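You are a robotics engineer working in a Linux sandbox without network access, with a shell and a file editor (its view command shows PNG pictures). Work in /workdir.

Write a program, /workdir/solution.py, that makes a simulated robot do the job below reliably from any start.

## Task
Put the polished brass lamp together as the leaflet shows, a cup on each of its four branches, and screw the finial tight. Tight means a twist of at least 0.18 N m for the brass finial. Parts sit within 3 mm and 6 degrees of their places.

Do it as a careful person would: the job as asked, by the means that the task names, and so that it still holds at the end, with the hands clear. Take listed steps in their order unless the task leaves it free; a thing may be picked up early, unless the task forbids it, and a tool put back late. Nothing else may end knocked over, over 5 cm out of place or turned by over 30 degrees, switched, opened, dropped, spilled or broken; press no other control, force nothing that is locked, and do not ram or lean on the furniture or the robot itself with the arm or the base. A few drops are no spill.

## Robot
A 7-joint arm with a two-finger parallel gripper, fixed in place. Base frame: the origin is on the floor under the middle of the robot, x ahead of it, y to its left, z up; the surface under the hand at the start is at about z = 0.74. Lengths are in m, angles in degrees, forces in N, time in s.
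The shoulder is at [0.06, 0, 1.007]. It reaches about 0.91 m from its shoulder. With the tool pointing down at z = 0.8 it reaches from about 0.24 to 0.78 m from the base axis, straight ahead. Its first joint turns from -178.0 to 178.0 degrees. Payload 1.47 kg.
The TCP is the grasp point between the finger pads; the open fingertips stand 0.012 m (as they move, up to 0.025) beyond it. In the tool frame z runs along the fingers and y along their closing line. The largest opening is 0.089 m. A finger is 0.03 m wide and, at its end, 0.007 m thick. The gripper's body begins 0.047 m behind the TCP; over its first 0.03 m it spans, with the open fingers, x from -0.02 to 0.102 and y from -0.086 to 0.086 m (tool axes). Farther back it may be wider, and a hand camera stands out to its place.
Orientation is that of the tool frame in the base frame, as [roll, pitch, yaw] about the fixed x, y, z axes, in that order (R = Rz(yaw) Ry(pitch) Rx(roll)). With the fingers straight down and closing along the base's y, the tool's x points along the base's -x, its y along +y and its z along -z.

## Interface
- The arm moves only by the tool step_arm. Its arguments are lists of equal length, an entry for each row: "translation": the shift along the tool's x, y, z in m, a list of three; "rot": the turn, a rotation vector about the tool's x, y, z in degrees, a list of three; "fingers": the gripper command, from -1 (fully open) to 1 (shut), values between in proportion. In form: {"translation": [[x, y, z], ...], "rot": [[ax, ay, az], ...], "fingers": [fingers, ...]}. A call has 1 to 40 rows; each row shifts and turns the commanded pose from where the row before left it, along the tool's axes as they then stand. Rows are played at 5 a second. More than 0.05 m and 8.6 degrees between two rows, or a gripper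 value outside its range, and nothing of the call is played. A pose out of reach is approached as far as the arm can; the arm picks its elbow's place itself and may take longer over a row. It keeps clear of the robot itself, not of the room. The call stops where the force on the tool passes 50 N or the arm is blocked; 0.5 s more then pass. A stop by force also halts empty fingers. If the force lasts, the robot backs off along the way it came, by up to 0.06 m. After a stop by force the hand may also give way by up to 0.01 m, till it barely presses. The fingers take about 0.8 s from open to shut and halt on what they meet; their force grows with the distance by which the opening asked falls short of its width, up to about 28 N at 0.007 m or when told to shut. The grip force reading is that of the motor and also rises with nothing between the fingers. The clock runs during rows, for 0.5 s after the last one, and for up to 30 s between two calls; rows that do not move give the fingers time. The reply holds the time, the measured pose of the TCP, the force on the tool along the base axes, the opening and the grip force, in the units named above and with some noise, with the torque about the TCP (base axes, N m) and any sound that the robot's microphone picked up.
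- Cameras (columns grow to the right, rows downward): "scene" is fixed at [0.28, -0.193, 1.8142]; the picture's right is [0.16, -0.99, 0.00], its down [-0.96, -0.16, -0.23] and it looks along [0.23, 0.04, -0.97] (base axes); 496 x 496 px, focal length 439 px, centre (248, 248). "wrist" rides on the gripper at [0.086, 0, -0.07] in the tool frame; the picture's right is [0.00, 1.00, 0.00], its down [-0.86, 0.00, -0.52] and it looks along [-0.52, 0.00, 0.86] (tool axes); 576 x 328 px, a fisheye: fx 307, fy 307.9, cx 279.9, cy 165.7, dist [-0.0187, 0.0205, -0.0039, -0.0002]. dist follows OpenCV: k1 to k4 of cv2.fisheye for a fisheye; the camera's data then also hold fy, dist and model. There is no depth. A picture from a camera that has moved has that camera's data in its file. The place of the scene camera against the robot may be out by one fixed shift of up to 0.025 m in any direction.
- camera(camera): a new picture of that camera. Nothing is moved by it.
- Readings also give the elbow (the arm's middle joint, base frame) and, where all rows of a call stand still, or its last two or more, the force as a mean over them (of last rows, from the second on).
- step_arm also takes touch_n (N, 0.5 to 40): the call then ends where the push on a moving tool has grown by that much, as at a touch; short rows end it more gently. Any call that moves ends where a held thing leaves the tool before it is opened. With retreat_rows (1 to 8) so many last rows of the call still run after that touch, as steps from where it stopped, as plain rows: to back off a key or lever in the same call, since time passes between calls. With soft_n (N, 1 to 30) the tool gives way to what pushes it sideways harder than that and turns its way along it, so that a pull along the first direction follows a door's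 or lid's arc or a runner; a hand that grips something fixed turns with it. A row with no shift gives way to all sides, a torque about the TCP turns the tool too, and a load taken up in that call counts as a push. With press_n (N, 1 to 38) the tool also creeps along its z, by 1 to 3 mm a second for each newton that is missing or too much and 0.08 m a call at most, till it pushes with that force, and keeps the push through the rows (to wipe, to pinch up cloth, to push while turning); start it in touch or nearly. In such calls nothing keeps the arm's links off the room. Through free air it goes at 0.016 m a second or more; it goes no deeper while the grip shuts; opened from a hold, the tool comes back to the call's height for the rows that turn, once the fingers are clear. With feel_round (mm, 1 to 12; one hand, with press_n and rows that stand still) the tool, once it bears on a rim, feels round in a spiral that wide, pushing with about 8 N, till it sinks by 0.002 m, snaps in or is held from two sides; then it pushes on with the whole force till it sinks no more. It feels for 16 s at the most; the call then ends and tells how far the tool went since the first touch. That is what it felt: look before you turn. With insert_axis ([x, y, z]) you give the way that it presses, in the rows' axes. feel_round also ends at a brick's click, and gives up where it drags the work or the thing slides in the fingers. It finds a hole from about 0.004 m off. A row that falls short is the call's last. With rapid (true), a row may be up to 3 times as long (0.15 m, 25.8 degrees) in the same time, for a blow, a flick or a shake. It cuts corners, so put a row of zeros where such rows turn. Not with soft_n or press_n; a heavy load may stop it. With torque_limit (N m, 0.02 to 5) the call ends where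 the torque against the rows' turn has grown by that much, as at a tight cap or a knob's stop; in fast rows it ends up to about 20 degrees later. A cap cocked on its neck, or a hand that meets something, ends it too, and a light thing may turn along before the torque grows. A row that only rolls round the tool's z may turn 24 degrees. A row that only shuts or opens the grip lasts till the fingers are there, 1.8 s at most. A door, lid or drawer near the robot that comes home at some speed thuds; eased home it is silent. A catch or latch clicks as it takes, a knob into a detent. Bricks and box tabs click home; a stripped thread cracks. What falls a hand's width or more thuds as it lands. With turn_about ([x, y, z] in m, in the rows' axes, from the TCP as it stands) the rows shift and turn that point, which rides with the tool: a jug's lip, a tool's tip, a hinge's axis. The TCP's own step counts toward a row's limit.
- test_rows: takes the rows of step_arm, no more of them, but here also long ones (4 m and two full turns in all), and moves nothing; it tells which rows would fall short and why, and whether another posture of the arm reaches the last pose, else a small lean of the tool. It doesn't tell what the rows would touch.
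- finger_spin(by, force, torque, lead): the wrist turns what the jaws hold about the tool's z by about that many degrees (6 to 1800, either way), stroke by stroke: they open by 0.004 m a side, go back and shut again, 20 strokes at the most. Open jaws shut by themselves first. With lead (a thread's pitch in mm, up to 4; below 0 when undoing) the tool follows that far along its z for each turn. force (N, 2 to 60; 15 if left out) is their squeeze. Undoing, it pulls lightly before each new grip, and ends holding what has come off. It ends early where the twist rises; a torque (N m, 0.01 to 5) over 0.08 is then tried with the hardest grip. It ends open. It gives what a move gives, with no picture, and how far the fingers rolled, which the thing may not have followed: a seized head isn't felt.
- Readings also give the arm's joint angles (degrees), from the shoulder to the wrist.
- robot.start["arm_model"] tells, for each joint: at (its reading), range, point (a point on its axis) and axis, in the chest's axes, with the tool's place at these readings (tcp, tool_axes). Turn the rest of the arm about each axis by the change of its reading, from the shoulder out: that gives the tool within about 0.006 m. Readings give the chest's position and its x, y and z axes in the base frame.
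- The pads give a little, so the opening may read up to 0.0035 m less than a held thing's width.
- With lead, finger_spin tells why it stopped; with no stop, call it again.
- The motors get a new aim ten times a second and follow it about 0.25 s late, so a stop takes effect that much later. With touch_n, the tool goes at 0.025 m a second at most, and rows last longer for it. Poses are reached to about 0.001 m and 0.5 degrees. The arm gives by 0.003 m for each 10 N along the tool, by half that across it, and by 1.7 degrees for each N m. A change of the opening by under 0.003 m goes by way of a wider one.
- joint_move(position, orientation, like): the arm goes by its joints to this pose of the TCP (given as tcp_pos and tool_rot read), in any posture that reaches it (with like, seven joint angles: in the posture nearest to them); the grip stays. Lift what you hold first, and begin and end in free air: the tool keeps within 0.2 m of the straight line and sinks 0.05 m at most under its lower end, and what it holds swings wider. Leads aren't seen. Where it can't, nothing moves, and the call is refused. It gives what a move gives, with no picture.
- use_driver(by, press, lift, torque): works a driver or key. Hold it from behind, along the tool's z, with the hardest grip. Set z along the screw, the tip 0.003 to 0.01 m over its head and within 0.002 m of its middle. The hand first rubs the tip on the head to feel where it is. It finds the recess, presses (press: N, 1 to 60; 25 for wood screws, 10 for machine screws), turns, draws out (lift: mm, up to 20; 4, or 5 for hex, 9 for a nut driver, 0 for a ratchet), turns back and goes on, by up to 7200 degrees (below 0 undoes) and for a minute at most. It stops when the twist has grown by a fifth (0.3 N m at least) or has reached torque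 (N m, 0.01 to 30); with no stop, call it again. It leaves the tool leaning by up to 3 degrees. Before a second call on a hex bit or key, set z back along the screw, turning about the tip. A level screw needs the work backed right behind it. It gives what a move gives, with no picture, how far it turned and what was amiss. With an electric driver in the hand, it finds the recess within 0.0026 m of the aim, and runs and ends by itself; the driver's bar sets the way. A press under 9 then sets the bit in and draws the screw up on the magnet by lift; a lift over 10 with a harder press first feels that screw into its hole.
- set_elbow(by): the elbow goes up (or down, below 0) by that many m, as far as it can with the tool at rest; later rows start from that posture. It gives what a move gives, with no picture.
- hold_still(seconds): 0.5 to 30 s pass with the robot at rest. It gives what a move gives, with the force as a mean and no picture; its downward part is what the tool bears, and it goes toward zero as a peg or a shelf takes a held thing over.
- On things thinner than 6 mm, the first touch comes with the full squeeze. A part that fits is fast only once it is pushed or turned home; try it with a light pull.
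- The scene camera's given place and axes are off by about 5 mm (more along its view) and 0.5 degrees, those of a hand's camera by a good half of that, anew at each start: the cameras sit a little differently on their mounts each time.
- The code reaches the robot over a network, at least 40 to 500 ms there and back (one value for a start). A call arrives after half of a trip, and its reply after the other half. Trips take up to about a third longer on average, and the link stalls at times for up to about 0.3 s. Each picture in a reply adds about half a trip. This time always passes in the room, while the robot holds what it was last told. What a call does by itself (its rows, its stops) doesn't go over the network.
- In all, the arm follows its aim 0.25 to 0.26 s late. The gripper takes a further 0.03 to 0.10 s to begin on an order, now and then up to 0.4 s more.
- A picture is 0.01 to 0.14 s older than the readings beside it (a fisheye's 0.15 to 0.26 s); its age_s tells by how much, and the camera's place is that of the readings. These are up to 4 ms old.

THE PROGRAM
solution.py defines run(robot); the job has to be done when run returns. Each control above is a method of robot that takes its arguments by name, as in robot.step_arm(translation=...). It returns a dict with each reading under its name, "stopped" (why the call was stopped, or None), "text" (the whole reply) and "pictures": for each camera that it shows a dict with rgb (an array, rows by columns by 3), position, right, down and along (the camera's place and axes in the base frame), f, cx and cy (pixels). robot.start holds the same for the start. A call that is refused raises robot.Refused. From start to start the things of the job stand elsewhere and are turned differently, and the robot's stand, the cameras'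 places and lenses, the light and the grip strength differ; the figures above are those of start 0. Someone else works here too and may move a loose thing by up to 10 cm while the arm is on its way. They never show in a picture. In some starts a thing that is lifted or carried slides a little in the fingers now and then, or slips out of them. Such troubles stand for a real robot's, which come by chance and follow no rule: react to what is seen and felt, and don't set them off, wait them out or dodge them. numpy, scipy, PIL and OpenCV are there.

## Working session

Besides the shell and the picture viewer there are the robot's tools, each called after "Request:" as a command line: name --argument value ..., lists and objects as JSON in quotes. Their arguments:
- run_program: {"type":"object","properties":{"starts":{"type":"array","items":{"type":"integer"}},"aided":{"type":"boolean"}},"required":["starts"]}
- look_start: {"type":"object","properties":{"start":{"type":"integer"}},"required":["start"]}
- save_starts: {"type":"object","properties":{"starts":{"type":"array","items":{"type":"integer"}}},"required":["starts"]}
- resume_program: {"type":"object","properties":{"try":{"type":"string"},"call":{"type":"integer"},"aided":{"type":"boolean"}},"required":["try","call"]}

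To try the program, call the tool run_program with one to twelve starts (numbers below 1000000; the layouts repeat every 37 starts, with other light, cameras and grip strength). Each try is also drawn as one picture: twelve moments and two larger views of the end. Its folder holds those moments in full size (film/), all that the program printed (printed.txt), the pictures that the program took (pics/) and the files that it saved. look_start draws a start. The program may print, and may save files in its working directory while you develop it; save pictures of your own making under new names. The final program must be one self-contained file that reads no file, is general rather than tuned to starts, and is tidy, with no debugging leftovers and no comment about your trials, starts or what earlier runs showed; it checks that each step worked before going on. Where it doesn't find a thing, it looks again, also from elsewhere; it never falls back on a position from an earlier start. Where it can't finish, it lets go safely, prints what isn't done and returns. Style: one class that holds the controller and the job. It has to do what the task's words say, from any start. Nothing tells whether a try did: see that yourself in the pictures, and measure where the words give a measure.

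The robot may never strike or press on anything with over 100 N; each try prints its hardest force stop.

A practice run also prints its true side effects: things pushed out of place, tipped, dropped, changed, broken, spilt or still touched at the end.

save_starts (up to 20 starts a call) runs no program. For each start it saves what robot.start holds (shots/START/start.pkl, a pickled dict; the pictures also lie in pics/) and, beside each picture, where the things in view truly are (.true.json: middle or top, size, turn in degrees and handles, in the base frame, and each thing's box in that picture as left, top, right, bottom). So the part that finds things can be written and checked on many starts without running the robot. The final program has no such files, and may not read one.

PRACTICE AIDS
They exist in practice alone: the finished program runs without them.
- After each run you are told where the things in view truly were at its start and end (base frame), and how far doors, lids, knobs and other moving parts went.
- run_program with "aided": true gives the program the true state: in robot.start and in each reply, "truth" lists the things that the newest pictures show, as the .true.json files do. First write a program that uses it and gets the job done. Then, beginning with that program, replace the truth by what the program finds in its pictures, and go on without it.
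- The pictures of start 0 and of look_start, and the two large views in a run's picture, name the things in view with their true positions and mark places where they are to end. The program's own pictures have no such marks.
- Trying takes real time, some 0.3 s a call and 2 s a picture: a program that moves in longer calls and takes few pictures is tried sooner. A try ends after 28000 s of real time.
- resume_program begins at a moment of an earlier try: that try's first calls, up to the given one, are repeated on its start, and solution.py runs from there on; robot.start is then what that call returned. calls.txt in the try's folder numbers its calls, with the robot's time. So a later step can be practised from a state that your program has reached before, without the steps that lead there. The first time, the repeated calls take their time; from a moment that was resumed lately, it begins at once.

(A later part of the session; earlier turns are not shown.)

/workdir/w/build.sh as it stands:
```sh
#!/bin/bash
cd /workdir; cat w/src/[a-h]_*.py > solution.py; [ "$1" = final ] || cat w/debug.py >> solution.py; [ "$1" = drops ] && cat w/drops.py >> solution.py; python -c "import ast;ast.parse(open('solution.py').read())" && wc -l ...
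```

Request:
run_program --starts '[136,137,138,139,140,141,142,143,144,145,146,147]'

```text
start 136: the program ran to its end; ended at 1169 s after 591 calls; force stops 0; side effects: none; picture: runs/029_start136/film.png
truly, at the start (base frame, m): lamp foot middle [0.577, 0.076, 0.862], turned -84.0 degrees; vase stem middle [0.435, 0.134, 0.763], turned -100.0 degrees; brass collar middle [0.367, 0.364, 0.748], turned -98.0 degrees; large oil dish middle [0.468, 0.247, 0.753], turned -92.0 degrees; beaded stem middle [0.452, 0.441, 0.759], turned 48.0 degrees; branch ring middle [0.62, 0.369, 0.75], turned 30.0 degrees; slim stem middle [0.671, 0.222, 0.755], turned 12.0 degrees; small oil dish middle [0.347, 0.037, 0.75], turned -94.0 degrees; lamp branch middle [0.433, -0.154, 0.763], turned 12.0 degrees; oil cup middle [0.631, -0.372, 0.754], turned -141.0 degrees; lamp branch middle [0.362, -0.308, 0.763], turned -85.0 degrees; oil cup middle [0.479, -0.276, 0.754], turned -147.0 degrees; lamp branch middle [0.596, -0.133, 0.78], turned -79.0 degrees; oil cup middle [0.386, -0.069, 0.754], turned -25.0 degrees; lamp branch middle [0.696, -0.103, 0.748], turned -81.0 degrees; oil cup middle [0.65, -0.277, 0.754], turned 175.0 degrees
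truly, at the end (base frame, m): lamp foot middle [0.577, 0.076, 0.862], turned -84.0 degrees; large oil dish middle [0.577, 0.075, 0.849], turned -23.0 degrees; branch ring middle [0.578, 0.076, 0.91], turned -120.0 degrees; small oil dish middle [0.578, 0.076, 0.96], turned -79.0 degrees; lamp branch middle [0.547, 0.023, 0.926], turned -120.0 degrees; oil cup middle [0.493, 0.126, 0.936], turned -95.0 degrees; lamp branch middle [0.608, 0.129, 0.926], turned 60.0 degrees; oil cup middle [0.626, 0.161, 0.936], turned -101.0 degrees; lamp branch middle [0.525, 0.107, 0.926], turned 150.0 degrees; oil cup middle [0.663, 0.027, 0.936], turned -11.0 degrees; lamp branch middle [0.631, 0.045, 0.926], turned -30.0 degrees; oil cup middle [0.528, -0.009, 0.936], turned -141.0 degrees; brass finial middle [0.577, 0.076, 1.0], turned -24.0 degrees; leaflet middle [0.838, 0.067, 0.873], turned -87.0 degrees; branch stand middle [0.572, -0.13, 0.756], turned -79.0 degrees
The lamp is assembled.

start 137: the program ran to its end; ended at 1292 s after 571 calls; force stops 0; side effects: none; picture: runs/029_start137/film.png
truly, at the start (base frame, m): lamp foot middle [0.556, 0.25, 0.862], turned 41.0 degrees; vase stem middle [0.34, 0.464, 0.763], turned 118.0 degrees; brass collar middle [0.641, 0.573, 0.748], turned 159.0 degrees; large oil dish middle [0.455, 0.451, 0.753], turned -89.0 degrees; beaded stem middle [0.491, 0.679, 0.759], turned -17.0 degrees; branch ring middle [0.573, 0.439, 0.75], turned -84.0 degrees; slim stem middle [0.319, 0.299, 0.755], turned 21.0 degrees; small oil dish middle [0.347, 0.206, 0.75], turned -81.0 degrees; lamp branch middle [0.528, 0.116, 0.773], turned -179.0 degrees; oil cup middle [0.725, -0.156, 0.754], turned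 -79.0 degrees; lamp branch middle [0.528, -0.042, 0.769], turned 90.0 degrees; oil cup middle [0.616, -0.056, 0.754], turned 9.0 degrees; lamp branch middle [0.565, 0.047, 0.78], turned -89.0 degrees; oil cup middle [0.467, -0.09, 0.754], turned 68.0 degrees; lamp branch middle [0.64, 0.051, 0.767], turned -21.0 degrees; oil cup middle [0.342, -0.146, 0.754], turned 128.0 degrees
truly, at the end (base frame, m): lamp foot middle [0.556, 0.25, 0.862], turned 41.0 degrees; large oil dish middle [0.557, 0.25, 0.849], turned -13.0 degrees; beaded stem middle [0.556, 0.25, 0.881], turned -128.0 degrees; branch ring middle [0.556, 0.25, 0.91], turned -23.0 degrees; slim stem middle [0.556, 0.251, 0.935], turned 37.0 degrees; small oil dish middle [0.557, 0.251, 0.96], turned -82.0 degrees; lamp branch middle [0.533, 0.193, 0.926], turned -113.0 degrees; oil cup middle [0.519, 0.159, 0.936], turned -42.0 degrees; lamp branch middle [0.5, 0.274, 0.926], turned 157.0 degrees; oil cup middle [0.466, 0.288, 0.936], turned 31.0 degrees; lamp branch middle [0.613, 0.226, 0.926], turned -23.0 degrees; oil cup middle [0.594, 0.34, 0.936], turned 119.0 degrees; lamp branch middle [0.58, 0.306, 0.926], turned 67.0 degrees; oil cup middle [0.647, 0.212, 0.936], turned -179.0 degrees; brass finial middle [0.556, 0.25, 1.0], turned 93.0 degrees; branch stand middle [0.542, 0.054, 0.756], turned -89.0 degrees
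The lamp is assembled.

start 138: the program ran to its end; ended at 1285 s after 651 calls; force stops 0; side effects: none; picture: runs/029_start138/film.png
truly, at the start (base frame, m): lamp foot middle [0.497, 0.386, 0.862], turned -121.0 degrees; vase stem middle [0.217, 0.496, 0.763], turned -42.0 degrees; brass collar middle [0.158, 0.343, 0.748], turned 19.0 degrees; large oil dish middle [0.242, 0.698, 0.753], turned 36.0 degrees; beaded stem middle [0.284, 0.309, 0.759], turned 62.0 degrees; branch ring middle [0.098, 0.598, 0.75], turned -171.0 degrees; slim stem middle [0.308, 0.527, 0.755], turned 9.0 degrees; small oil dish middle [0.357, 0.186, 0.75], turned 36.0 degrees; lamp branch middle [0.42, 0.292, 0.763], turned 138.0 degrees; oil cup middle [0.751, 0.121, 0.754], turned 154.0 degrees; lamp branch middle [0.763, 0.239, 0.763], turned -48.0 degrees; oil cup middle [0.485, 0.084, 0.754], turned -73.0 degrees; lamp branch middle [0.664, 0.091, 0.752], turned -112.0 degrees; oil cup middle [0.588, 0.007, 0.754], turned 26.0 degrees; lamp branch middle [0.656, 0.29, 0.753], turned -172.0 degrees; oil cup middle [0.718, -0.011, 0.754], turned 13.0 degrees
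truly, at the end (base frame, m): lamp foot middle [0.497, 0.386, 0.862], turned -121.0 degrees; large oil dish middle [0.497, 0.386, 0.849], turned -82.0 degrees; branch ring middle [0.496, 0.387, 0.91], turned -80.0 degrees; small oil dish middle [0.496, 0.387, 0.96], turned 51.0 degrees; lamp branch middle [0.507, 0.326, 0.926], turned -80.0 degrees; oil cup middle [0.399, 0.37, 0.936], turned 177.0 degrees; lamp branch middle [0.486, 0.447, 0.926], turned 100.0 degrees; oil cup middle [0.593, 0.404, 0.936], turned -125.0 degrees; lamp branch middle [0.557, 0.398, 0.926], turned 10.0 degrees; oil cup middle [0.479, 0.484, 0.936], turned 97.0 degrees; lamp branch middle [0.436, 0.376, 0.926], turned -170.0 degrees; oil cup middle [0.513, 0.29, 0.936], turned 70.0 degrees; brass finial middle [0.497, 0.386, 1.0], turned -89.0 degrees; leaflet middle [0.676, 0.579, 0.873], turned -43.0 degrees; branch stand middle [0.636, 0.186, 0.756], turned -52.0 degrees
The lamp is assembled.

start 139: the program ran to its end; ended at 1663 s after 718 calls; force stops 0; side effects: none; picture: runs/029_start139/film.png
truly, at the start (base frame, m): lamp foot middle [0.574, -0.029, 0.862], turned -15.0 degrees; vase stem middle [0.593, 0.117, 0.763], turned 56.0 degrees; brass collar middle [0.317, 0.345, 0.748], turned 164.0 degrees; large oil dish middle [0.386, 0.188, 0.753], turned -118.0 degrees; beaded stem middle [0.517, 0.409, 0.759], turned 41.0 degrees; branch ring middle [0.448, 0.328, 0.75], turned 105.0 degrees; slim stem middle [0.438, 0.062, 0.755], turned -168.0 degrees; small oil dish middle [0.349, -0.136, 0.75], turned 74.0 degrees; lamp branch middle [0.348, -0.304, 0.763], turned 2.0 degrees; oil cup middle [0.579, -0.392, 0.754], turned -173.0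 degrees; lamp branch middle [0.373, -0.22, 0.763], turned 178.0 degrees; oil cup middle [0.414, -0.535, 0.754], turned -179.0 degrees; lamp branch middle [0.662, -0.387, 0.763], turned 121.0 degrees; oil cup middle [0.491, -0.449, 0.754], turned -8.0 degrees; lamp branch middle [0.61, -0.28, 0.77], turned -157.0 degrees; oil cup middle [0.484, -0.376, 0.754], turned 61.0 degrees
truly, at the end (base frame, m): lamp foot middle [0.574, -0.028, 0.862], turned -16.0 degrees; large oil dish middle [0.575, -0.028, 0.849], turned 113.0 degrees; branch ring middle [0.574, -0.029, 0.91], turned -48.0 degrees; small oil dish middle [0.575, -0.028, 0.96], turned 113.0 degrees; lamp branch middle [0.533, 0.016, 0.926], turned 132.0 degrees; oil cup middle [0.509, 0.044, 0.936], turned -139.0 degrees; lamp branch middle [0.615, -0.075, 0.926], turned -48.0 degrees; oil cup middle [0.501, -0.095, 0.936], turned -118.0 degrees; lamp branch middle [0.62, 0.011, 0.926], turned 42.0 degrees; oil cup middle [0.639, -0.103, 0.936], turned 35.0 degrees; lamp branch middle [0.529, -0.07, 0.926], turned -138.0 degrees; oil cup middle [0.648, 0.036, 0.936], turned 102.0 degrees; brass finial middle [0.574, -0.028, 1.0], turned -117.0 degrees; leaflet middle [0.845, -0.09, 0.873], turned -87.0 degrees; branch stand middle [0.516, -0.228, 0.756], turned -96.0 degrees
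Trouble: the hand met something on its way to the branch ring
Trouble: the cup is not in the fingers as planned
Trouble: the cup has slipped out of the fingers
The lamp is assembled.

start 140: the program ran to its end; ended at 1207 s after 585 calls; force stops 0; side effects: none; picture: runs/029_start140/film.png
truly, at the start (base frame, m): lamp foot middle [0.591, -0.011, 0.862], turned 17.0 degrees; vase stem middle [0.34, 0.115, 0.763], turned -44.0 degrees; brass collar middle [0.595, 0.34, 0.748], turned 44.0 degrees; large oil dish middle [0.491, 0.189, 0.753], turned -86.0 degrees; beaded stem middle [0.396, 0.397, 0.759], turned -172.0 degrees; branch ring middle [0.381, 0.322, 0.75], turned 46.0 degrees; slim stem middle [0.66, 0.121, 0.755], turned 93.0 degrees; small oil dish middle [0.364, -0.078, 0.75], turned 176.0 degrees; lamp branch middle [0.294, -0.216, 0.763], turned -88.0 degrees; oil cup middle [0.528, -0.505, 0.754], turned -135.0 degrees; lamp branch middle [0.594, -0.29, 0.776], turned 101.0 degrees; oil cup middle [0.405, -0.462, 0.754], turned 151.0 degrees; lamp branch middle [0.311, -0.466, 0.763], turned -142.0 degrees; oil cup middle [0.378, -0.318, 0.754], turned -71.0 degrees; lamp branch middle [0.464, -0.157, 0.763], turned 177.0 degrees; oil cup middle [0.571, -0.403, 0.754], turned 5.0 degrees
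truly, at the end (base frame, m): lamp foot middle [0.592, -0.011, 0.862], turned 17.0 degrees; large oil dish middle [0.592, -0.011, 0.849], turned 158.0 degrees; branch ring middle [0.592, -0.011, 0.91], turned -136.0 degrees; small oil dish middle [0.592, -0.012, 0.96], turned -168.0 degrees; lamp branch middle [0.635, -0.054, 0.926], turned -46.0 degrees; oil cup middle [0.523, 0.06, 0.936], turned -92.0 degrees; lamp branch middle [0.548, -0.054, 0.926], turned -136.0 degrees; oil cup middle [0.662, 0.058, 0.936], turned -118.0 degrees; lamp branch middle [0.636, 0.032, 0.926], turned 44.0 degrees; oil cup middle [0.661, -0.08, 0.936], turned -87.0 degrees; lamp branch middle [0.549, 0.033, 0.926], turned 134.0 degrees; oil cup middle [0.522, -0.08, 0.936], turned 49.0 degrees; brass finial middle [0.592, -0.011, 1.0], turned 46.0 degrees; leaflet middle [0.823, 0.049, 0.873], turned -84.0 degrees; branch stand middle [0.54, -0.25, 0.756], turned -90.0 degrees
The lamp is assembled.

start 141: the program ran to its end; ended at 1652 s after 764 calls; force stops 0; side effects: none; picture: runs/029_start141/film.png
truly, at the start (base frame, m): lamp foot middle [0.528, -0.085, 0.862], turned 177.0 degrees; vase stem middle [0.59, -0.233, 0.763], turned 75.0 degrees; brass collar middle [0.42, 0.228, 0.748], turned 160.0 degrees; large oil dish middle [0.31, -0.014, 0.753], turned -39.0 degrees; beaded stem middle [0.472, 0.124, 0.759], turned -24.0 degrees; branch ring middle [0.518, 0.234, 0.75], turned -39.0 degrees; slim stem middle [0.296, 0.197, 0.755], turned 55.0 degrees; small oil dish middle [0.345, -0.24, 0.75], turned 34.0 degrees; lamp branch middle [0.468, -0.542, 0.763], turned -80.0 degrees; oil cup middle [0.527, -0.643, 0.754], turned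 -80.0 degrees; lamp branch middle [0.541, -0.308, 0.748], turned -180.0 degrees; oil cup middle [0.308, -0.409, 0.754], turned -6.0 degrees; lamp branch middle [0.619, -0.506, 0.763], turned 13.0 degrees; oil cup middle [0.28, -0.645, 0.754], turned 22.0 degrees; lamp branch middle [0.526, -0.438, 0.779], turned 21.0 degrees; oil cup middle [0.284, -0.53, 0.754], turned -165.0 degrees
truly, at the end (base frame, m): lamp foot middle [0.528, -0.085, 0.862], turned 177.0 degrees; large oil dish middle [0.528, -0.085, 0.849], turned 36.0 degrees; branch ring middle [0.528, -0.084, 0.91], turned -139.0 degrees; small oil dish middle [0.528, -0.085, 0.96], turned 63.0 degrees; lamp branch middle [0.575, -0.044, 0.926], turned 41.0 degrees; oil cup middle [0.464, -0.01, 0.936], turned -53.0 degrees; lamp branch middle [0.488, -0.038, 0.926], turned 131.0 degrees; oil cup middle [0.592, -0.158, 0.936], turned 34.0 degrees; lamp branch middle [0.568, -0.131, 0.926], turned -49.0 degrees; oil cup middle [0.454, -0.149, 0.936], turned 146.0 degrees; lamp branch middle [0.482, -0.124, 0.926], turned -139.0 degrees; oil cup middle [0.603, -0.02, 0.936], turned -109.0 degrees; brass finial middle [0.528, -0.085, 1.0], turned -159.0 degrees; leaflet middle [0.8, -0.127, 0.873], turned -92.0 degrees
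Trouble: the branch ring is not where it was seen
Trouble: the cup is not in the fingers as planned
Trouble: the cup has slipped out of the fingers
The lamp is assembled.

start 142: the program ran to its end; ended at 1412 s after 640 calls; force stops 0; side effects: none; picture: runs/029_start142/film.png
truly, at the start (base frame, m): lamp foot middle [0.552, -0.029, 0.862], turned 160.0 degrees; vase stem middle [0.372, -0.23, 0.763], turned 112.0 degrees; brass collar middle [0.426, 0.403, 0.748], turned 60.0 degrees; large oil dish middle [0.352, 0.142, 0.753], turned 88.0 degrees; beaded stem middle [0.487, 0.114, 0.759], turned 77.0 degrees; branch ring middle [0.596, 0.132, 0.75], turned 16.0 degrees; slim stem middle [0.473, 0.173, 0.755], turned 84.0 degrees; small oil dish middle [0.358, -0.088, 0.75], turned 23.0 degrees; lamp branch middle [0.63, -0.165, 0.763], turned 5.0 degrees; oil cup middle [0.415, -0.382, 0.754], turned 70.0 degrees; lamp branch middle [0.503, -0.264, 0.773], turned 49.0 degrees; oil cup middle [0.315, -0.306, 0.754], turned 104.0 degrees; lamp branch middle [0.476, -0.17, 0.763], turned 8.0 degrees; oil cup middle [0.522, -0.398, 0.754], turned 118.0 degrees; lamp branch middle [0.668, -0.325, 0.763], turned 66.0 degrees; oil cup middle [0.333, -0.406, 0.754], turned -58.0 degrees
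truly, at the end (base frame, m): lamp foot middle [0.552, -0.029, 0.862], turned 160.0 degrees; large oil dish middle [0.552, -0.028, 0.849], turned -8.0 degrees; branch ring middle [0.552, -0.028, 0.91], turned -135.0 degrees; small oil dish middle [0.552, -0.029, 0.96], turned 37.0 degrees; lamp branch middle [0.509, -0.072, 0.926], turned -135.0 degrees; oil cup middle [0.482, 0.042, 0.936], turned 114.0 degrees; lamp branch middle [0.508, 0.015, 0.926], turned 135.0 degrees; oil cup middle [0.622, -0.097, 0.936], turned 135.0 degrees; lamp branch middle [0.595, 0.016, 0.926], turned 45.0 degrees; oil cup middle [0.621, 0.043, 0.936], turned 165.0 degrees; lamp branch middle [0.596, -0.071, 0.926], turned -45.0 degrees; oil cup middle [0.483, -0.098, 0.936], turned 2.0 degrees; brass finial middle [0.552, -0.029, 1.0], turned -59.0 degrees; leaflet middle [0.819, -0.131, 0.873], turned -87.0 degrees; branch stand middle [0.54, -0.25, 0.756], turned -90.0 degrees
Trouble: the beaded stem is not where it was seen
The lamp is assembled.

start 143: the program ran to its end; ended at 1216 s after 609 calls; force stops 0; side effects: none; picture: runs/029_start143/film.png
truly, at the start (base frame, m): lamp foot middle [0.459, 0.362, 0.862], turned -45.0 degrees; vase stem middle [0.256, 0.251, 0.763], turned 172.0 degrees; brass collar middle [0.075, 0.461, 0.748], turned 28.0 degrees; large oil dish middle [0.264, 0.519, 0.753], turned 46.0 degrees; beaded stem middle [0.251, 0.651, 0.759], turned -133.0 degrees; branch ring middle [0.356, 0.709, 0.75], turned 147.0 degrees; slim stem middle [0.398, 0.539, 0.755], turned -82.0 degrees; small oil dish middle [0.406, 0.221, 0.75], turned -43.0 degrees; lamp branch middle [0.75, 0.198, 0.763], turned -75.0 degrees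; oil cup middle [0.795, 0.056, 0.754], turned 125.0 degrees; lamp branch middle [0.549, 0.207, 0.778], turned -33.0 degrees; oil cup middle [0.615, 0.026, 0.754], turned 107.0 degrees; lamp branch middle [0.278, 0.323, 0.763], turned 134.0 degrees; oil cup middle [0.442, 0.041, 0.754], turned -132.0 degrees; lamp branch middle [0.705, 0.325, 0.763], turned -59.0 degrees; oil cup middle [0.699, 0.098, 0.754], turned 59.0 degrees
truly, at the end (base frame, m): lamp foot middle [0.457, 0.363, 0.862], turned -46.0 degrees; large oil dish middle [0.457, 0.363, 0.849], turned -67.0 degrees; small oil dish middle [0.458, 0.364, 0.96], turned -113.0 degrees; lamp branch middle [0.473, 0.422, 0.926], turned 76.0 degrees; oil cup middle [0.554, 0.34, 0.936], turned 157.0 degrees; lamp branch middle [0.444, 0.303, 0.926], turned -104.0 degrees; oil cup middle [0.362, 0.386, 0.936], turned 137.0 degrees; lamp branch middle [0.518, 0.348, 0.926], turned -14.0 degrees; oil cup middle [0.481, 0.458, 0.936], turned -87.0 degrees; lamp branch middle [0.398, 0.377, 0.926], turned 166.0 degrees; oil cup middle [0.435, 0.267, 0.936], turned 76.0 degrees; brass finial middle [0.457, 0.363, 1.0], turned -13.0 degrees; branch stand middle [0.586, 0.223, 0.756], turned -43.0 degrees; leaflet middle [0.711, 0.566, 0.873], turned -44.0 degrees
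The lamp is assembled.

start 144: the program ran to its end; ended at 1287 s after 594 calls; force stops 0; side effects: none; picture: runs/029_start144/film.png
truly, at the start (base frame, m): lamp foot middle [0.515, 0.032, 0.862], turned -94.0 degrees; vase stem middle [0.361, 0.15, 0.763], turned -78.0 degrees; brass collar middle [0.318, 0.34, 0.748], turned -72.0 degrees; large oil dish middle [0.496, 0.253, 0.753], turned -133.0 degrees; beaded stem middle [0.361, 0.438, 0.759], turned 91.0 degrees; branch ring middle [0.56, 0.416, 0.75], turned -107.0 degrees; slim stem middle [0.291, 0.139, 0.755], turned 96.0 degrees; small oil dish middle [0.346, 0.039, 0.75], turned -15.0 degrees; lamp branch middle [0.382, -0.229, 0.763], turned 29.0 degrees; oil cup middle [0.35, -0.13, 0.754], turned 158.0 degrees; lamp branch middle [0.396, -0.402, 0.763], turned -5.0 degrees; oil cup middle [0.78, -0.228, 0.754], turned 9.0 degrees; lamp branch middle [0.654, -0.167, 0.754], turned -174.0 degrees; oil cup middle [0.51, -0.375, 0.754], turned -173.0 degrees; lamp branch middle [0.46, -0.106, 0.763], turned -143.0 degrees; oil cup middle [0.327, -0.325, 0.754], turned 140.0 degrees
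truly, at the end (base frame, m): lamp foot middle [0.514, 0.032, 0.862], turned -94.0 degrees; large oil dish middle [0.513, 0.032, 0.849], turned 142.0 degrees; branch ring middle [0.513, 0.031, 0.91], turned 140.0 degrees; small oil dish middle [0.514, 0.032, 0.96], turned -75.0 degrees; lamp branch middle [0.466, 0.071, 0.926], turned 140.0 degrees; oil cup middle [0.449, -0.043, 0.936], turned -166.0 degrees; lamp branch middle [0.473, -0.015, 0.926], turned -130.0 degrees; oil cup middle [0.438, 0.095, 0.936], turned -3.0 degrees; lamp branch middle [0.553, 0.078, 0.926], turned 50.0 degrees; oil cup middle [0.576, 0.106, 0.936], turned -124.0 degrees; lamp branch middle [0.56, -0.008, 0.926], turned -40.0 degrees; oil cup middle [0.587, -0.032, 0.936], turned 175.0 degrees; brass finial middle [0.514, 0.032, 1.0], turned -60.0 degrees; branch stand middle [0.558, -0.182, 0.756], turned -93.0 degrees; leaflet middle [0.838, 0.055, 0.873], turned -95.0 degrees
The lamp is assembled.

start 145: the program ran to its end; ended at 2137 s after 860 calls; force stops 0; side effects: none; picture: runs/029_start145/film.png
truly, at the start (base frame, m): lamp foot middle [0.474, 0.293, 0.862], turned -92.0 degrees; vase stem middle [0.279, 0.558, 0.763], turned 142.0 degrees; brass collar middle [0.571, 0.689, 0.748], turned -162.0 degrees; large oil dish middle [0.407, 0.544, 0.753], turned -75.0 degrees; beaded stem middle [0.44, 0.765, 0.759], turned -14.0 degrees; branch ring middle [0.571, 0.571, 0.75], turned 150.0 degrees; slim stem middle [0.585, 0.363, 0.755], turned -111.0 degrees; small oil dish middle [0.337, 0.261, 0.75], turned -88.0 degrees; lamp branch middle [0.318, 0.354, 0.763], turned -150.0 degrees; oil cup middle [0.67, -0.085, 0.754], turned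 -153.0 degrees; lamp branch middle [0.425, 0.03, 0.767], turned -138.0 degrees; oil cup middle [0.272, 0.001, 0.754], turned -26.0 degrees; lamp branch middle [0.355, 0.127, 0.763], turned 82.0 degrees; oil cup middle [0.305, -0.137, 0.754], turned 147.0 degrees; lamp branch middle [0.548, 0.058, 0.775], turned 94.0 degrees; oil cup middle [0.423, -0.156, 0.754], turned 131.0 degrees
truly, at the end (base frame, m): lamp foot middle [0.474, 0.292, 0.862], turned -93.0 degrees; large oil dish middle [0.475, 0.292, 0.849], turned 179.0 degrees; branch ring middle [0.474, 0.292, 0.91], turned -104.0 degrees; small oil dish middle [0.474, 0.292, 0.96], turned -172.0 degrees; lamp branch middle [0.415, 0.308, 0.926], turned 166.0 degrees; oil cup middle [0.451, 0.197, 0.936], turned -105.0 degrees; lamp branch middle [0.534, 0.278, 0.926], turned -14.0 degrees; oil cup middle [0.57, 0.269, 0.936], turned 85.0 degrees; lamp branch middle [0.46, 0.233, 0.926], turned -104.0 degrees; oil cup middle [0.498, 0.387, 0.936], turned -137.0 degrees; lamp branch middle [0.49, 0.352, 0.926], turned 76.0 degrees; oil cup middle [0.379, 0.316, 0.936], turned -168.0 degrees; brass finial middle [0.474, 0.292, 1.0], turned 63.0 degrees; branch stand middle [0.53, 0.086, 0.756], turned -112.0 degrees; leaflet middle [0.778, 0.359, 0.873], turned -83.0 degrees
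Trouble: the beaded stem is not where it was seen
Trouble: the branch has slipped out of the fingers
Trouble: the slim stem is not in the fingers as planned
Trouble: the slim stem has slipped out of the fingers
Trouble: the cup has slipped out of the fingers
The lamp is assembled.

start 146: the program ran to its end; ended at 1492 s after 721 calls; force stops 0; side effects: lp branch1 on the floor; picture: runs/029_start146/film.png
truly, at the start (base frame, m): lamp foot middle [0.512, -0.059, 0.862], turned 115.0 degrees; vase stem middle [0.29, -0.07, 0.763], turned 174.0 degrees; brass collar middle [0.414, 0.352, 0.748], turned -81.0 degrees; large oil dish middle [0.379, 0.205, 0.753], turned 174.0 degrees; beaded stem middle [0.274, 0.34, 0.759], turned -64.0 degrees; branch ring middle [0.649, 0.241, 0.75], turned 61.0 degrees; slim stem middle [0.362, -0.078, 0.755], turned 23.0 degrees; small oil dish middle [0.342, -0.255, 0.75], turned -165.0 degrees; lamp branch middle [0.509, 0.151, 0.763], turned 75.0 degrees; oil cup middle [0.329, -0.357, 0.754], turned 113.0 degrees; lamp branch middle [0.247, -0.25, 0.763], turned 101.0 degrees; oil cup middle [0.568, -0.464, 0.754], turned -12.0 degrees; lamp branch middle [0.539, -0.385, 0.763], turned -168.0 degrees; oil cup middle [0.401, -0.386, 0.754], turned 175.0 degrees; lamp branch middle [0.494, -0.288, 0.773], turned -71.0 degrees; oil cup middle [0.315, -0.486, 0.754], turned 41.0 degrees
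truly, at the end (base frame, m): lamp foot middle [0.508, -0.05, 0.862], turned 121.0 degrees; large oil dish middle [0.508, -0.05, 0.849], turned 142.0 degrees; branch ring middle [0.509, -0.05, 0.91], turned 29.0 degrees; slim stem middle [0.362, -0.078, 0.755], turned 23.0 degrees; small oil dish middle [0.342, -0.255, 0.75], turned -165.0 degrees; lamp branch middle [0.539, -0.104, 0.926], turned -61.0 degrees; oil cup middle [0.329, -0.357, 0.754], turned 113.0 degrees; oil cup middle [0.568, -0.464, 0.754], turned -12.0 degrees; lamp branch middle [0.563, -0.02, 0.926], turned 29.0 degrees; oil cup middle [0.401, -0.386, 0.754], turned 175.0 degrees; lamp branch middle [0.455, -0.08, 0.926], turned -151.0 degrees; oil cup middle [0.315, -0.486, 0.754], turned 41.0 degrees; brass finial middle [0.278, -0.131, 0.77], turned -103.0 degrees; leaflet middle [0.755, -0.081, 0.873], turned -82.0 degrees; branch stand middle [0.505, -0.247, 0.756], turned -88.0 degrees
Trouble: the vase stem has slipped out of the fingers
Trouble: no branch is to be seen
Trouble: no branch is to be seen
Trouble: no branch is to be seen
Trouble: no branch is to be seen
Trouble: no branch is to be seen
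Trouble: no branch is to be seen
Trouble: no branch is to be seen
Trouble: no branch is to be seen
Not done: branch not on the lamp, slim stem not on the lamp, small dish not on the lamp, finial not on the lamp, cup not on the lamp, cup not on the lamp, cup not on the lamp, cup not on the lamp

start 147: the program ran to its end; ended at 1169 s after 584 calls; force stops 0; side effects: none; picture: runs/029_start147/film.png
truly, at the start (base frame, m): lamp foot middle [0.517, -0.147, 0.862], turned 105.0 degrees; vase stem middle [0.414, -0.481, 0.763], turned -131.0 degrees; brass collar middle [0.459, 0.215, 0.748], turned 8.0 degrees; large oil dish middle [0.46, 0.051, 0.753], turned -109.0 degrees; beaded stem middle [0.613, 0.001, 0.759], turned 65.0 degrees; branch ring middle [0.572, 0.218, 0.75], turned 144.0 degrees; slim stem middle [0.319, 0.131, 0.755], turned 48.0 degrees; small oil dish middle [0.344, -0.192, 0.75], turned 114.0 degrees; lamp branch middle [0.465, -0.575, 0.763], turned -72.0 degrees; oil cup middle [0.559, -0.499, 0.754], turned 86.0 degrees; lamp branch middle [0.405, -0.393, 0.763], turned 132.0 degrees; oil cup middle [0.707, -0.508, 0.754], turned -128.0 degrees; lamp branch middle [0.698, -0.396, 0.763], turned -17.0 degrees; oil cup middle [0.486, -0.468, 0.754], turned -168.0 degrees; lamp branch middle [0.64, -0.122, 0.763], turned 83.0 degrees; oil cup middle [0.365, -0.559, 0.754], turned 141.0 degrees
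truly, at the end (base frame, m): lamp foot middle [0.517, -0.147, 0.862], turned 105.0 degrees; large oil dish middle [0.517, -0.146, 0.849], turned 158.0 degrees; branch ring middle [0.516, -0.147, 0.91], turned 24.0 degrees; small oil dish middle [0.517, -0.147, 0.96], turned 143.0 degrees; lamp branch middle [0.46, -0.172, 0.926], turned -156.0 degrees; oil cup middle [0.606, -0.106, 0.936], turned 128.0 degrees; lamp branch middle [0.541, -0.203, 0.926], turned -66.0 degrees; oil cup middle [0.476, -0.057, 0.936], turned -133.0 degrees; lamp branch middle [0.572, -0.122, 0.926], turned 24.0 degrees; oil cup middle [0.557, -0.237, 0.936], turned -143.0 degrees; lamp branch middle [0.491, -0.091, 0.926], turned 114.0 degrees; oil cup middle [0.427, -0.188, 0.936], turned 175.0 degrees; brass finial middle [0.517, -0.147, 1.0], turned 158.0 degrees; leaflet middle [0.798, -0.096, 0.873], turned -82.0 degrees; branch stand middle [0.54, -0.35, 0.756], turned -90.0 degrees
The lamp is assembled.
```

View /workdir/runs/029_start146/film.png

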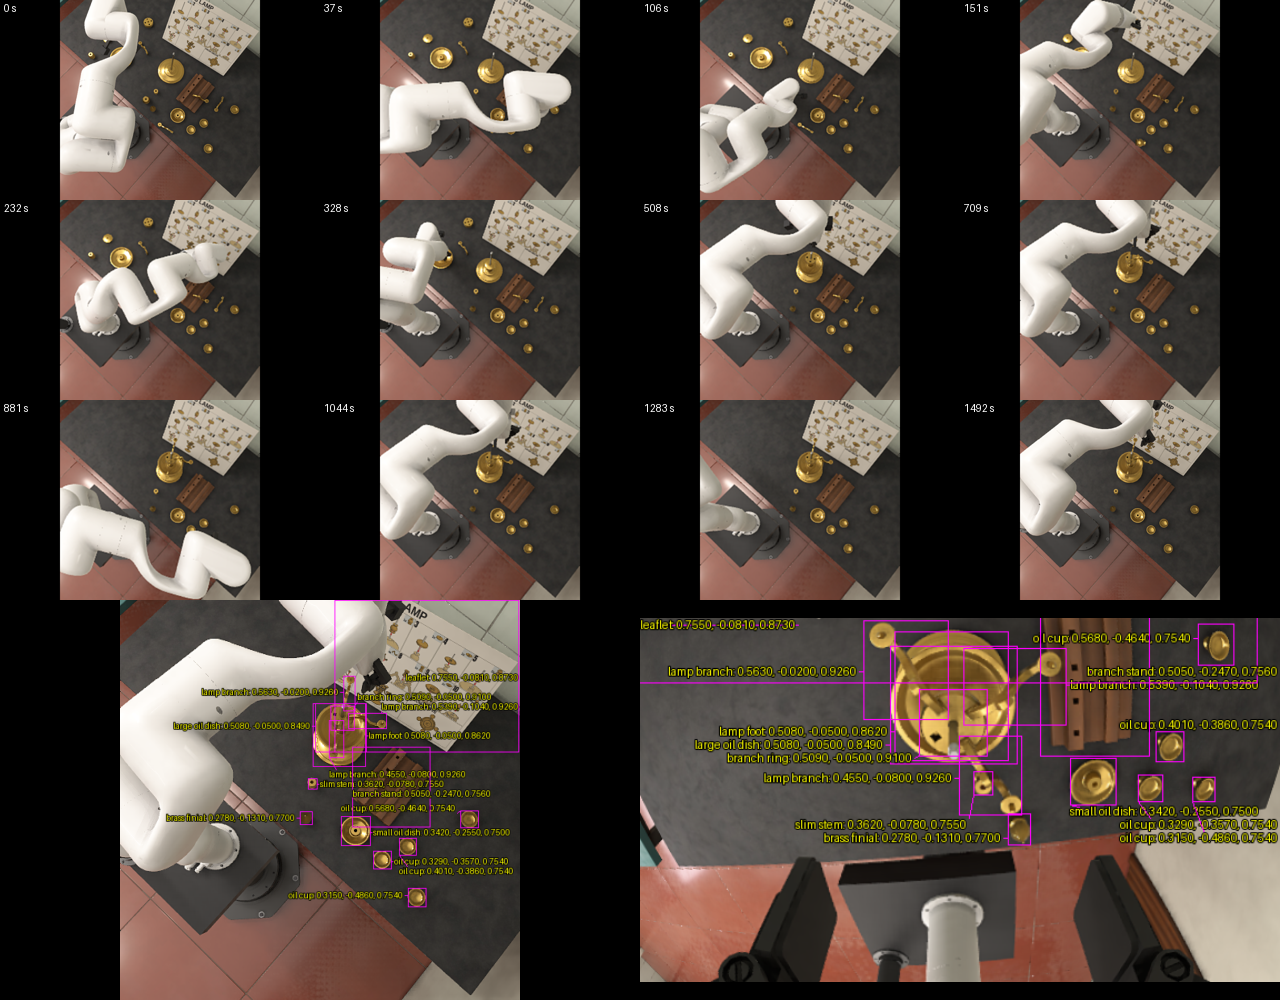

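```bash
cd /workdir; ls runs/029_start146 runs/029_start146/film; ls runs/029_start146/pics | wc -l; cat w/piclist.py w/sheet.py w/callof.py; head -30 runs/029_start146/calls.txt | cut -c1-250
```

```text
runs/029_start146:
calls.txt
film
film.png
pics
printed.txt
solution.py

runs/029_start146/film:
00_0s.png
01_37s.png
02_106s.png
03_151s.png
04_232s.png
05_328s.png
06_508s.png
07_709s.png
08_881s.png
09_1044s.png
10_1283s.png
11_1492s.png
520
exec(open('/workdir/w/offline.py').read())
run=sys.argv[1]; a,b=int(sys.argv[2]),int(sys.argv[3]); out=[]
for n in nums(run):
    if a<=n<=b:
        T=toolof(meta(run,n))
        out.append(f"{n}:"+','.join(f'{x*100:.0f}' for x in T[:3,3])+f'/{180-lean(T):.0f}' if T[2,3]<1.065 else '.')
print(' '.join(out))
import sys,glob,json,os,cv2,numpy as np
run=sys.argv[1]; cols=int(sys.argv[2])
ns=sorted(int(os.path.basename(f).split('_')[0]) for f in glob.glob(f'/workdir/runs/{run}/pics/*_wrist.png'))
want=[]
for a in sys.argv[3:]:
    lo,hi=(a.split('-')*2)[:2]; want+=[n for n in ns if int(lo)<=n<=int(hi)]
W=1600//cols; H=W*328//576
ims=[]
for n in want:
    im=cv2.resize(cv2.imread(f'/workdir/runs/{run}/pics/{n:03d}_wrist.png'),(W,H),interpolation=cv2.INTER_AREA); cv2.putText(im,str(n),(4,18),0,0.6,(0,255,255),2); ims.append(im)
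while len(ims)%cols: ims.append(0*ims[0])
cv2.imwrite('/workdir/w/m0.png',np.vstack([np.hstack(ims[i:i+cols]) for i in range(0,len(ims),cols)])); print(len(want))
import sys,glob,os
run=sys.argv[1]
ns=sorted(int(os.path.basename(f).split('_')[0]) for f in glob.glob(f'/workdir/runs/{run}/pics/*_wrist.png'))[1:]
L=[l.split() for l in open(f'/workdir/runs/{run}/calls.txt')]
cams=[i for i,l in enumerate(L) if l[3]=='camera']; print(len(ns),len(cams))
for n in map(int,sys.argv[2:]):
    i=cams[ns.index(n)]; print(n,' | '.join(f'{l[0]} {l[1]} {l[3]}' for l in L[i:i+11]))
1 1.0 s step_arm
2 4.8 s joint_move
3 7.1 s step_arm
4 7.7 s camera
5 10.4 s step_arm
6 10.9 s camera
7 13.6 s step_arm
8 14.1 s camera
9 16.5 s step_arm
10 17.1 s camera
11 19.9 s step_arm
12 20.4 s camera
13 23.1 s step_arm
14 23.6 s camera
15 26.5 s step_arm
16 27.1 s camera
17 29.1 s step_arm
18 29.6 s camera
19 32.1 s step_arm
20 32.6 s camera
21 34.6 s step_arm
22 35.2 s camera
23 37.4 s step_arm
24 37.9 s camera
25 40.0 s step_arm
26 40.5 s camera
27 43.1 s step_arm
28 43.6 s camera
29 45.6 s step_arm
30 46.2 s camera
```

```bash
cd /workdir; python w/piclist.py 029_start146 0 130; awk '$2>95 && $2<170' runs/029_start146/calls.txt | tr '\n' '|'; python - <<'E'
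import cv2,numpy as np
ims=[cv2.imread(f'/workdir/runs/029_start146/film/{n}.png') for n in ('00_0s','02_106s','03_151s')]
print(ims[0].shape)
cv2.imwrite('/workdir/w/m1.png',np.hstack([cv2.resize(i,(600,600)) for i in ims]))
E
```

```text
. . . . . . . . . . . . . . . . . . . . . . . 62:29,-7,83/10 64:29,-6,78/10 73:29,-7,86/10 . . . . . . . . . . . . 114:26,-37,84/20 117:24,-36,77/21 124:24,-36,85/20 127:51,-5,103/81 130:51,-5,101/81
48 100.4 s step_arm|49 100.9 s camera|50 104.1 s step_arm|51 104.6 s camera|52 105.7 s step_arm|53 106.7 s step_arm|54 107.6 s step_arm|55 108.5 s step_arm|56 110.3 s step_arm|57 112.5 s step_arm|58 113.0 s camera|59 114.9 s set_elbow|60 118.4 s step_arm|61 119.5 s step_arm|62 120.7 s step_arm|63 122.8 s step_arm|64 123.8 s step_arm|65 125.4 s joint_move|66 128.3 s step_arm|67 128.9 s camera|68 131.1 s step_arm|69 131.7 s camera|70 133.7 s step_arm|71 134.2 s camera|72 136.4 s step_arm|73 137.0 s camera|74 139.3 s step_arm|75 139.8 s camera|76 142.3 s step_arm|77 142.8 s camera|78 145.3 s step_arm|79 145.8 s camera|80 147.9 s step_arm|81 148.4 s camera|82 150.7 s step_arm|83 151.2 s camera|84 154.0 s step_arm|85 154.5 s camera|86 156.7 s step_arm|87 157.2 s camera|88 159.4 s step_arm|89 160.0 s camera|(400, 640, 3)
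```

View /workdir/w/m1.png

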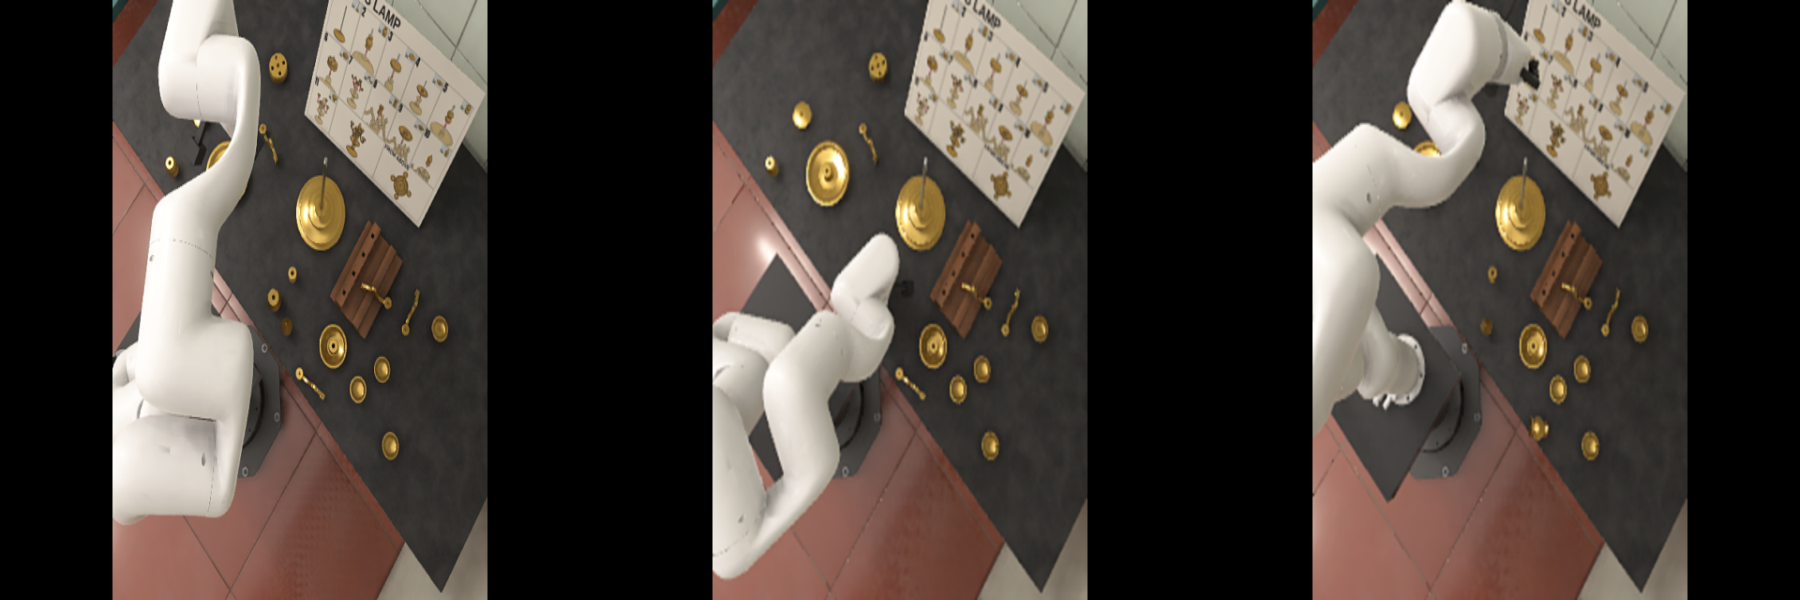

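```bash
cd /workdir; cat > solution.py <<'E'
def run(robot):
    print(robot.start['text'])
    robot.camera(camera='scene'); robot.camera(camera='wrist')
    for i in range(3):
        print(robot.hold_still(seconds=0.5)['text'])
        robot.camera(camera='scene'); robot.camera(camera='wrist')
    raise SystemError('probe')
E
grep -n "^def clear_track" -B45 -A75 w/src/g_plan.py | head -220
```

```text
19-def pitched(hold, angle):
20-    """The hold after the hand has pivoted about the pads' contact to a pitch."""
21-    contact = apply(hold.pose, hold.grip.contact)
22-    return make_hold(hold.kind, hold.grip, turn(Y, pitch(hold) - angle, contact) @ hold.pose)
23-
24-
25-def tool_at(hold, goal, above):
26-    """The tool pose that has the held part a height above its goal."""
27-    up = goal.base.pose[:3, 2] if goal.travel else Z
28-    return shift(up * above) @ goal.base.pose @ goal.offset @ inverse(hold.pose)
29-
30-
31-def pivot_height(hold, goal):
32-    """The lowest height over its seat at which the rod, sticking through a part, is still short of the palm."""
33-    return goal.travel - hold.grip.contact[2] - apply(hold.pose, hold.grip.contact)[2] - 0.047 + 15 * MM
34-
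35-
36-def rise(tool, points, level):
37-    """Poses from a tool pose (left out) upward until points that ride with the tool are all above a level."""
38-    by = max(level - apply(tool, points)[:, 2].min(), 0)
39-    return [within_reach(T) for T in straight(tool, shift(Z * by) @ tool, 0.03)]
40-
41-
42-def laden(hold):
43-    return np.r_[hold.corners, apply(hold.pose, hold.kind.shell)]
44-
45-
46-def way_out(tool, hold, by=0.04):
47-    """Poses that draw the open fingers off a part and above whatever stands on the table."""
48-    back = tool @ shift(-Z * by)
49-    return straight(tool, back, 0.02) + rise(back, hold.corners, LOW_THINGS)
50-
51-
52-def overhang(world, tool, boxes):
53-    """How far the hand has to be drawn back along its fingers before it can rise."""
54-    corners = hand_corners(boxes)
55-    return next((by for by in (0, 0.03, 0.06) if all(
56-        hand_gap(T, boxes, world.points) > world.room for T in rise(tool @ shift(-Z * by), corners, world.level))), 0)
57-
58-
59-def outside(outline, spots):
60-    """How far spots on the table lie outside a convex outline."""
61-    return (spots[:, :2] @ outline[:, :2].T + outline[:, 2]).max(1)
62-
63-
64:def clear_track(world, outline, tool, hold, end):
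65-    """Poses from a tool pose to an end, on the curve that keeps a load best over bare table, well inside an outline."""
66-    track, ground = [tool] + swing(tool, end), cKDTree(world.points[:, :2])
67-    bow = unit(np.cross(Z, (end - tool)[:3, 3])) * np.sin(np.linspace(0, np.pi, len(track)))[:, None]
68-
69-    def risk(width):
70-        spots = ([apply(T @ hold.pose, hold.kind.middle) for T in track] + bow * width)[:, :2]
71-        excess = [0.04 - ground.query(spots)[0], abs(norm(spots - SHOULDER[:2]) - 0.5) - 0.15,
72-                  outside(outline, spots) + 0.05]
73-        return np.clip(excess, 0, None).sum() + 0.4 * abs(width)
74-
75-    return [shift(by) @ T for by, T in zip(bow * min(np.linspace(-0.15, 0.15, 7), key=risk), track)]
76-
77-
78-def low_route(world, track, hold):
79-    """The poses of a track, each as low as there is room for, so that a load has not far to fall."""
80-    load, tall = laden(hold), world.points[world.points[:, 2] > LOW_THINGS]
81-    tree, levels = cKDTree(tall), np.linspace(world.level, CARRYING_LEVEL, 14)
82-
83-    def at(T, level):
84-        return within_reach(shift(Z * (level - apply(T, load)[:, 2].min())) @ T)
85-
86-    def lowest(T):
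87-        tools = [at(T, level) for level in levels[1:]]
88-        strain, _, bones = postures(world.arm, tools)
89-        roomy = itertools.takewhile(lambda k: ROUTE_GAP < min(
90-            hand_gap(tools[k], hold.boxes, tall, ROUTE_GAP), arm_gap(bones[k:k + 1], world.tree) - 0.01,
91-            tree.query(apply(tools[k], load), distance_upper_bound=0.05)[0].min()), range(len(tools)))
92-        return min((levels[k + 1] for k in roomy if strain[k] < 1), default=world.level)
93-
94-    heights = [lowest(T) for T in track]
95-    heights[-1] = max(heights[-1], apply(track[-1], load)[:, 2].min())
96-    return [at(T, level) for T, level in zip(track, ndimage.maximum_filter1d(heights, 3))] + track[-1:]
97-
98-
99-def has_room(world, tool, hold):
100-    return (apply(tool, hold.corners)[:, 2].min() > TABLE + world.room / 2
101-            and hand_gap(tool, hold.boxes, world.points) > world.room)
102-
103-
104-def route_cost(world, tools, hold, loaded=False):
105-    """Cost of passing through tool poses; infinite where they are out of reach or too near anything."""
106-    gap = 1
107-    for tool in tools:
108-        gap = min(gap, hand_gap(tool, hold.boxes, world.points))
109-        if loaded:
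110-            load = apply(tool @ hold.pose, hold.kind.shell[::3])
111-            gap = min(gap, world.tree.query(load, distance_upper_bound=0.02)[0].min() - 2 * MM)
112-        if gap < world.room or apply(tool, hold.corners)[:, 2].min() < TABLE + world.room / 2:
113-            return np.inf
114-    strain, _, bones = postures(world.arm, tools)
115-    if arm_gap(bones, world.tree) < 5 * MM:
116-        return np.inf
117-    return strain.max() + 1.5 * max(1 - gap / 0.008, 0) ** 2 + 2 * max(1 - gap / 0.003, 0)
118-
119-
120-def grasp_options(part):
121-    """Cost, grip and tool poses (the firmest first) for each way in which a part may be taken, deep or shallow."""
122-    axis = part.pose[:3, 2]
123-    for grip in part.kind.grips[:1] if part.goal else part.kind.grips:
124-        if not part.kind.round or grip.closing is Z:
125-            lines = [part.pose[:3, :3] @ grip.closing]
126-        elif abs(axis[2]) > 0.8:
127-            lines = [unit(np.cross(axis, turn(Z, a)[:3, 0])) for a in range(0, 180, 15)]
128-        else:
129-            lines = [unit(np.cross(axis, Z))]
130-        for y in (sign * line for line in lines for sign in (1, -1) if abs(line[2]) < 0.5):
131-            z, tilts = unit(y[2] * y - Z), (0, 10, -10, 20, -20, 28, -28, 35, -35, 42, -42, 50, 58)
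132-            depths, sides = [(1, 0.75), (0.55, 0.4)], (0, 8, -8, 12, -12)[:5 if grip.cost else 3]
133-            if grip.approach is not None:
134-                z = part.pose[:3, :3] @ grip.approach
135-                z, tilts, depths, sides = -np.sign(z[2]) * z, [0] * int(abs(z[2]) > 0.85), [(1, 0.85, 0.7)], [0]
136-            square = pose(np.transpose([np.cross(y, z), y, z]), apply(part.pose, grip.contact))
137-            blind = not part.kind.round and square[:3, 0] @ part.pose[:3, 0] < -0.7
138-            for tilt, shares in itertools.product(tilts, depths):
139-                tip = square @ turn(Y, tilt) @ shift(-Z * fingertip(grip.width))
```

Request:
resume_program --try "029_start146" --call 60

```text
start 146: the program crashed; ended at 125 s after 11 calls; force stops 0; side effects: lp branch1 on the floor; picture: runs/030_start146/film.png
truly, at the start (base frame, m): lamp foot middle [0.512, -0.059, 0.862], turned 115.0 degrees; vase stem middle [0.29, -0.07, 0.763], turned 174.0 degrees; brass collar middle [0.414, 0.352, 0.748], turned -81.0 degrees; large oil dish middle [0.379, 0.205, 0.753], turned 174.0 degrees; beaded stem middle [0.274, 0.34, 0.759], turned -64.0 degrees; branch ring middle [0.649, 0.241, 0.75], turned 61.0 degrees; slim stem middle [0.362, -0.078, 0.755], turned 23.0 degrees; small oil dish middle [0.342, -0.255, 0.75], turned -165.0 degrees; lamp branch middle [0.509, 0.151, 0.763], turned 75.0 degrees; oil cup middle [0.329, -0.357, 0.754], turned 113.0 degrees; lamp branch middle [0.247, -0.25, 0.763], turned 101.0 degrees; oil cup middle [0.568, -0.464, 0.754], turned -12.0 degrees; lamp branch middle [0.539, -0.385, 0.763], turned -168.0 degrees; oil cup middle [0.401, -0.386, 0.754], turned 175.0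 degrees; lamp branch middle [0.494, -0.288, 0.773], turned -71.0 degrees; oil cup middle [0.315, -0.486, 0.754], turned 41.0 degrees
truly, at the end (base frame, m): lamp foot middle [0.512, -0.059, 0.862], turned 115.0 degrees; vase stem middle [0.241, -0.36, 0.759], turned 59.0 degrees; brass collar middle [0.414, 0.352, 0.748], turned -81.0 degrees; large oil dish middle [0.379, 0.205, 0.753], turned 174.0 degrees; beaded stem middle [0.274, 0.34, 0.759], turned -64.0 degrees; branch ring middle [0.649, 0.241, 0.75], turned 61.0 degrees; slim stem middle [0.362, -0.078, 0.755], turned 23.0 degrees; small oil dish middle [0.342, -0.255, 0.75], turned -165.0 degrees; lamp branch middle [0.509, 0.151, 0.763], turned 75.0 degrees; oil cup middle [0.329, -0.357, 0.754], turned 113.0 degrees; oil cup middle [0.568, -0.464, 0.754], turned -12.0 degrees; lamp branch middle [0.539, -0.385, 0.763], turned -168.0 degrees; oil cup middle [0.401, -0.386, 0.754], turned 175.0 degrees; lamp branch middle [0.494, -0.288, 0.773], turned -71.0 degrees; oil cup middle [0.315, -0.486, 0.754], turned 41.0 degrees; brass finial middle [0.278, -0.131, 0.77], turned -103.0 degrees
t: 118.4
tcp_pos: [0.4077, -0.1672, 0.8864]
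tool_rot: [-179.6, 9.6, -37.3]
contact_force: [0.5, -0.5, 2.3]
wrist_torque: [0.02, -0.02, -0.03]
grip_width: 0.0
finger_force: 15.4
joint angles: [8.9, -3.3, -35.3, 132.6, 0.3, 59.5, 10.9]
elbow: [0.0908, -0.0266, 1.3018]
joints allow a turn about the tool's z of: [160.0, -180.0]
chest position: [-0.0005, 0.0001, 1.007]
chest axes: [[1.0, 0.0, 0.0004], [0.0, 1.0, 0.0], [-0.0004, 0.0, 1.0]]
heard: thud, thud
stopped in row 14: the held thing left the tool; the commanded pose is now the measured one
t: 120.3
tcp_pos: [0.4056, -0.1662, 0.8838]
tool_rot: [-179.9, 10.0, -37.5]
contact_force: [-0.2, 0.3, 0.4]
mean force: [0.13, 0.09, -0.2]
wrist_torque: [0.02, 0.01, -0.01]
grip_width: 0.0
finger_force: 15.5
joint angles: [8.8, -3.2, -35.3, 132.9, 0.2, 59.5, 11.1]
elbow: [0.09, -0.0265, 1.3041]
chest position: [-0.0001, -0.0, 1.007]
chest axes: [[1.0, 0.0, 0.0], [0.0, 1.0, 0.0], [0.0, 0.0, 1.0]]
t: 122.2
tcp_pos: [0.4056, -0.1662, 0.8838]
tool_rot: [-179.9, 10.0, -37.5]
contact_force: [-0.1, -0.2, -0.2]
mean force: [-0.18, 0.0, -0.18]
wrist_torque: [-0.01, -0.02, -0.01]
grip_width: 0.0
finger_force: 15.5
joint angles: [8.8, -3.2, -35.3, 132.9, 0.2, 59.5, 11.1]
elbow: [0.09, -0.0265, 1.3041]
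chest position: [-0.0001, -0.0, 1.007]
chest axes: [[1.0, 0.0, 0.0], [0.0, 1.0, 0.0], [0.0, 0.0, 1.0]]
t: 124.1
tcp_pos: [0.4056, -0.1662, 0.8838]
tool_rot: [-179.9, 10.0, -37.5]
contact_force: [-0.5, -0.3, 0.6]
mean force: [-0.06, -0.25, 0.16]
wrist_torque: [0.07, 0.01, -0.03]
grip_width: 0.0
finger_force: 16.3
joint angles: [8.8, -3.2, -35.3, 132.9, 0.2, 59.5, 11.1]
elbow: [0.09, -0.0265, 1.3041]
chest position: [-0.0001, -0.0, 1.007]
chest axes: [[1.0, 0.0, 0.0], [0.0, 1.0, 0.0], [0.0, 0.0, 1.0]]
Traceback (most recent call last):
  File "solution.py", line 7, in run
    raise SystemError('probe')
SystemError: probe
```

```bash
cd /workdir; w/build.sh final; cmp solution.py w/solution_029.py; ls runs | tail -2; ls runs/030*/pics
```

```text
1772 solution.py
029_start147
030_start146
078_scene.json
078_scene.png
079_wrist.json
079_wrist.png
081_scene.json
081_scene.png
082_wrist.json
082_wrist.png
084_scene.json
084_scene.png
085_wrist.json
085_wrist.png
087_scene.json
087_scene.png
088_wrist.json
088_wrist.png
```

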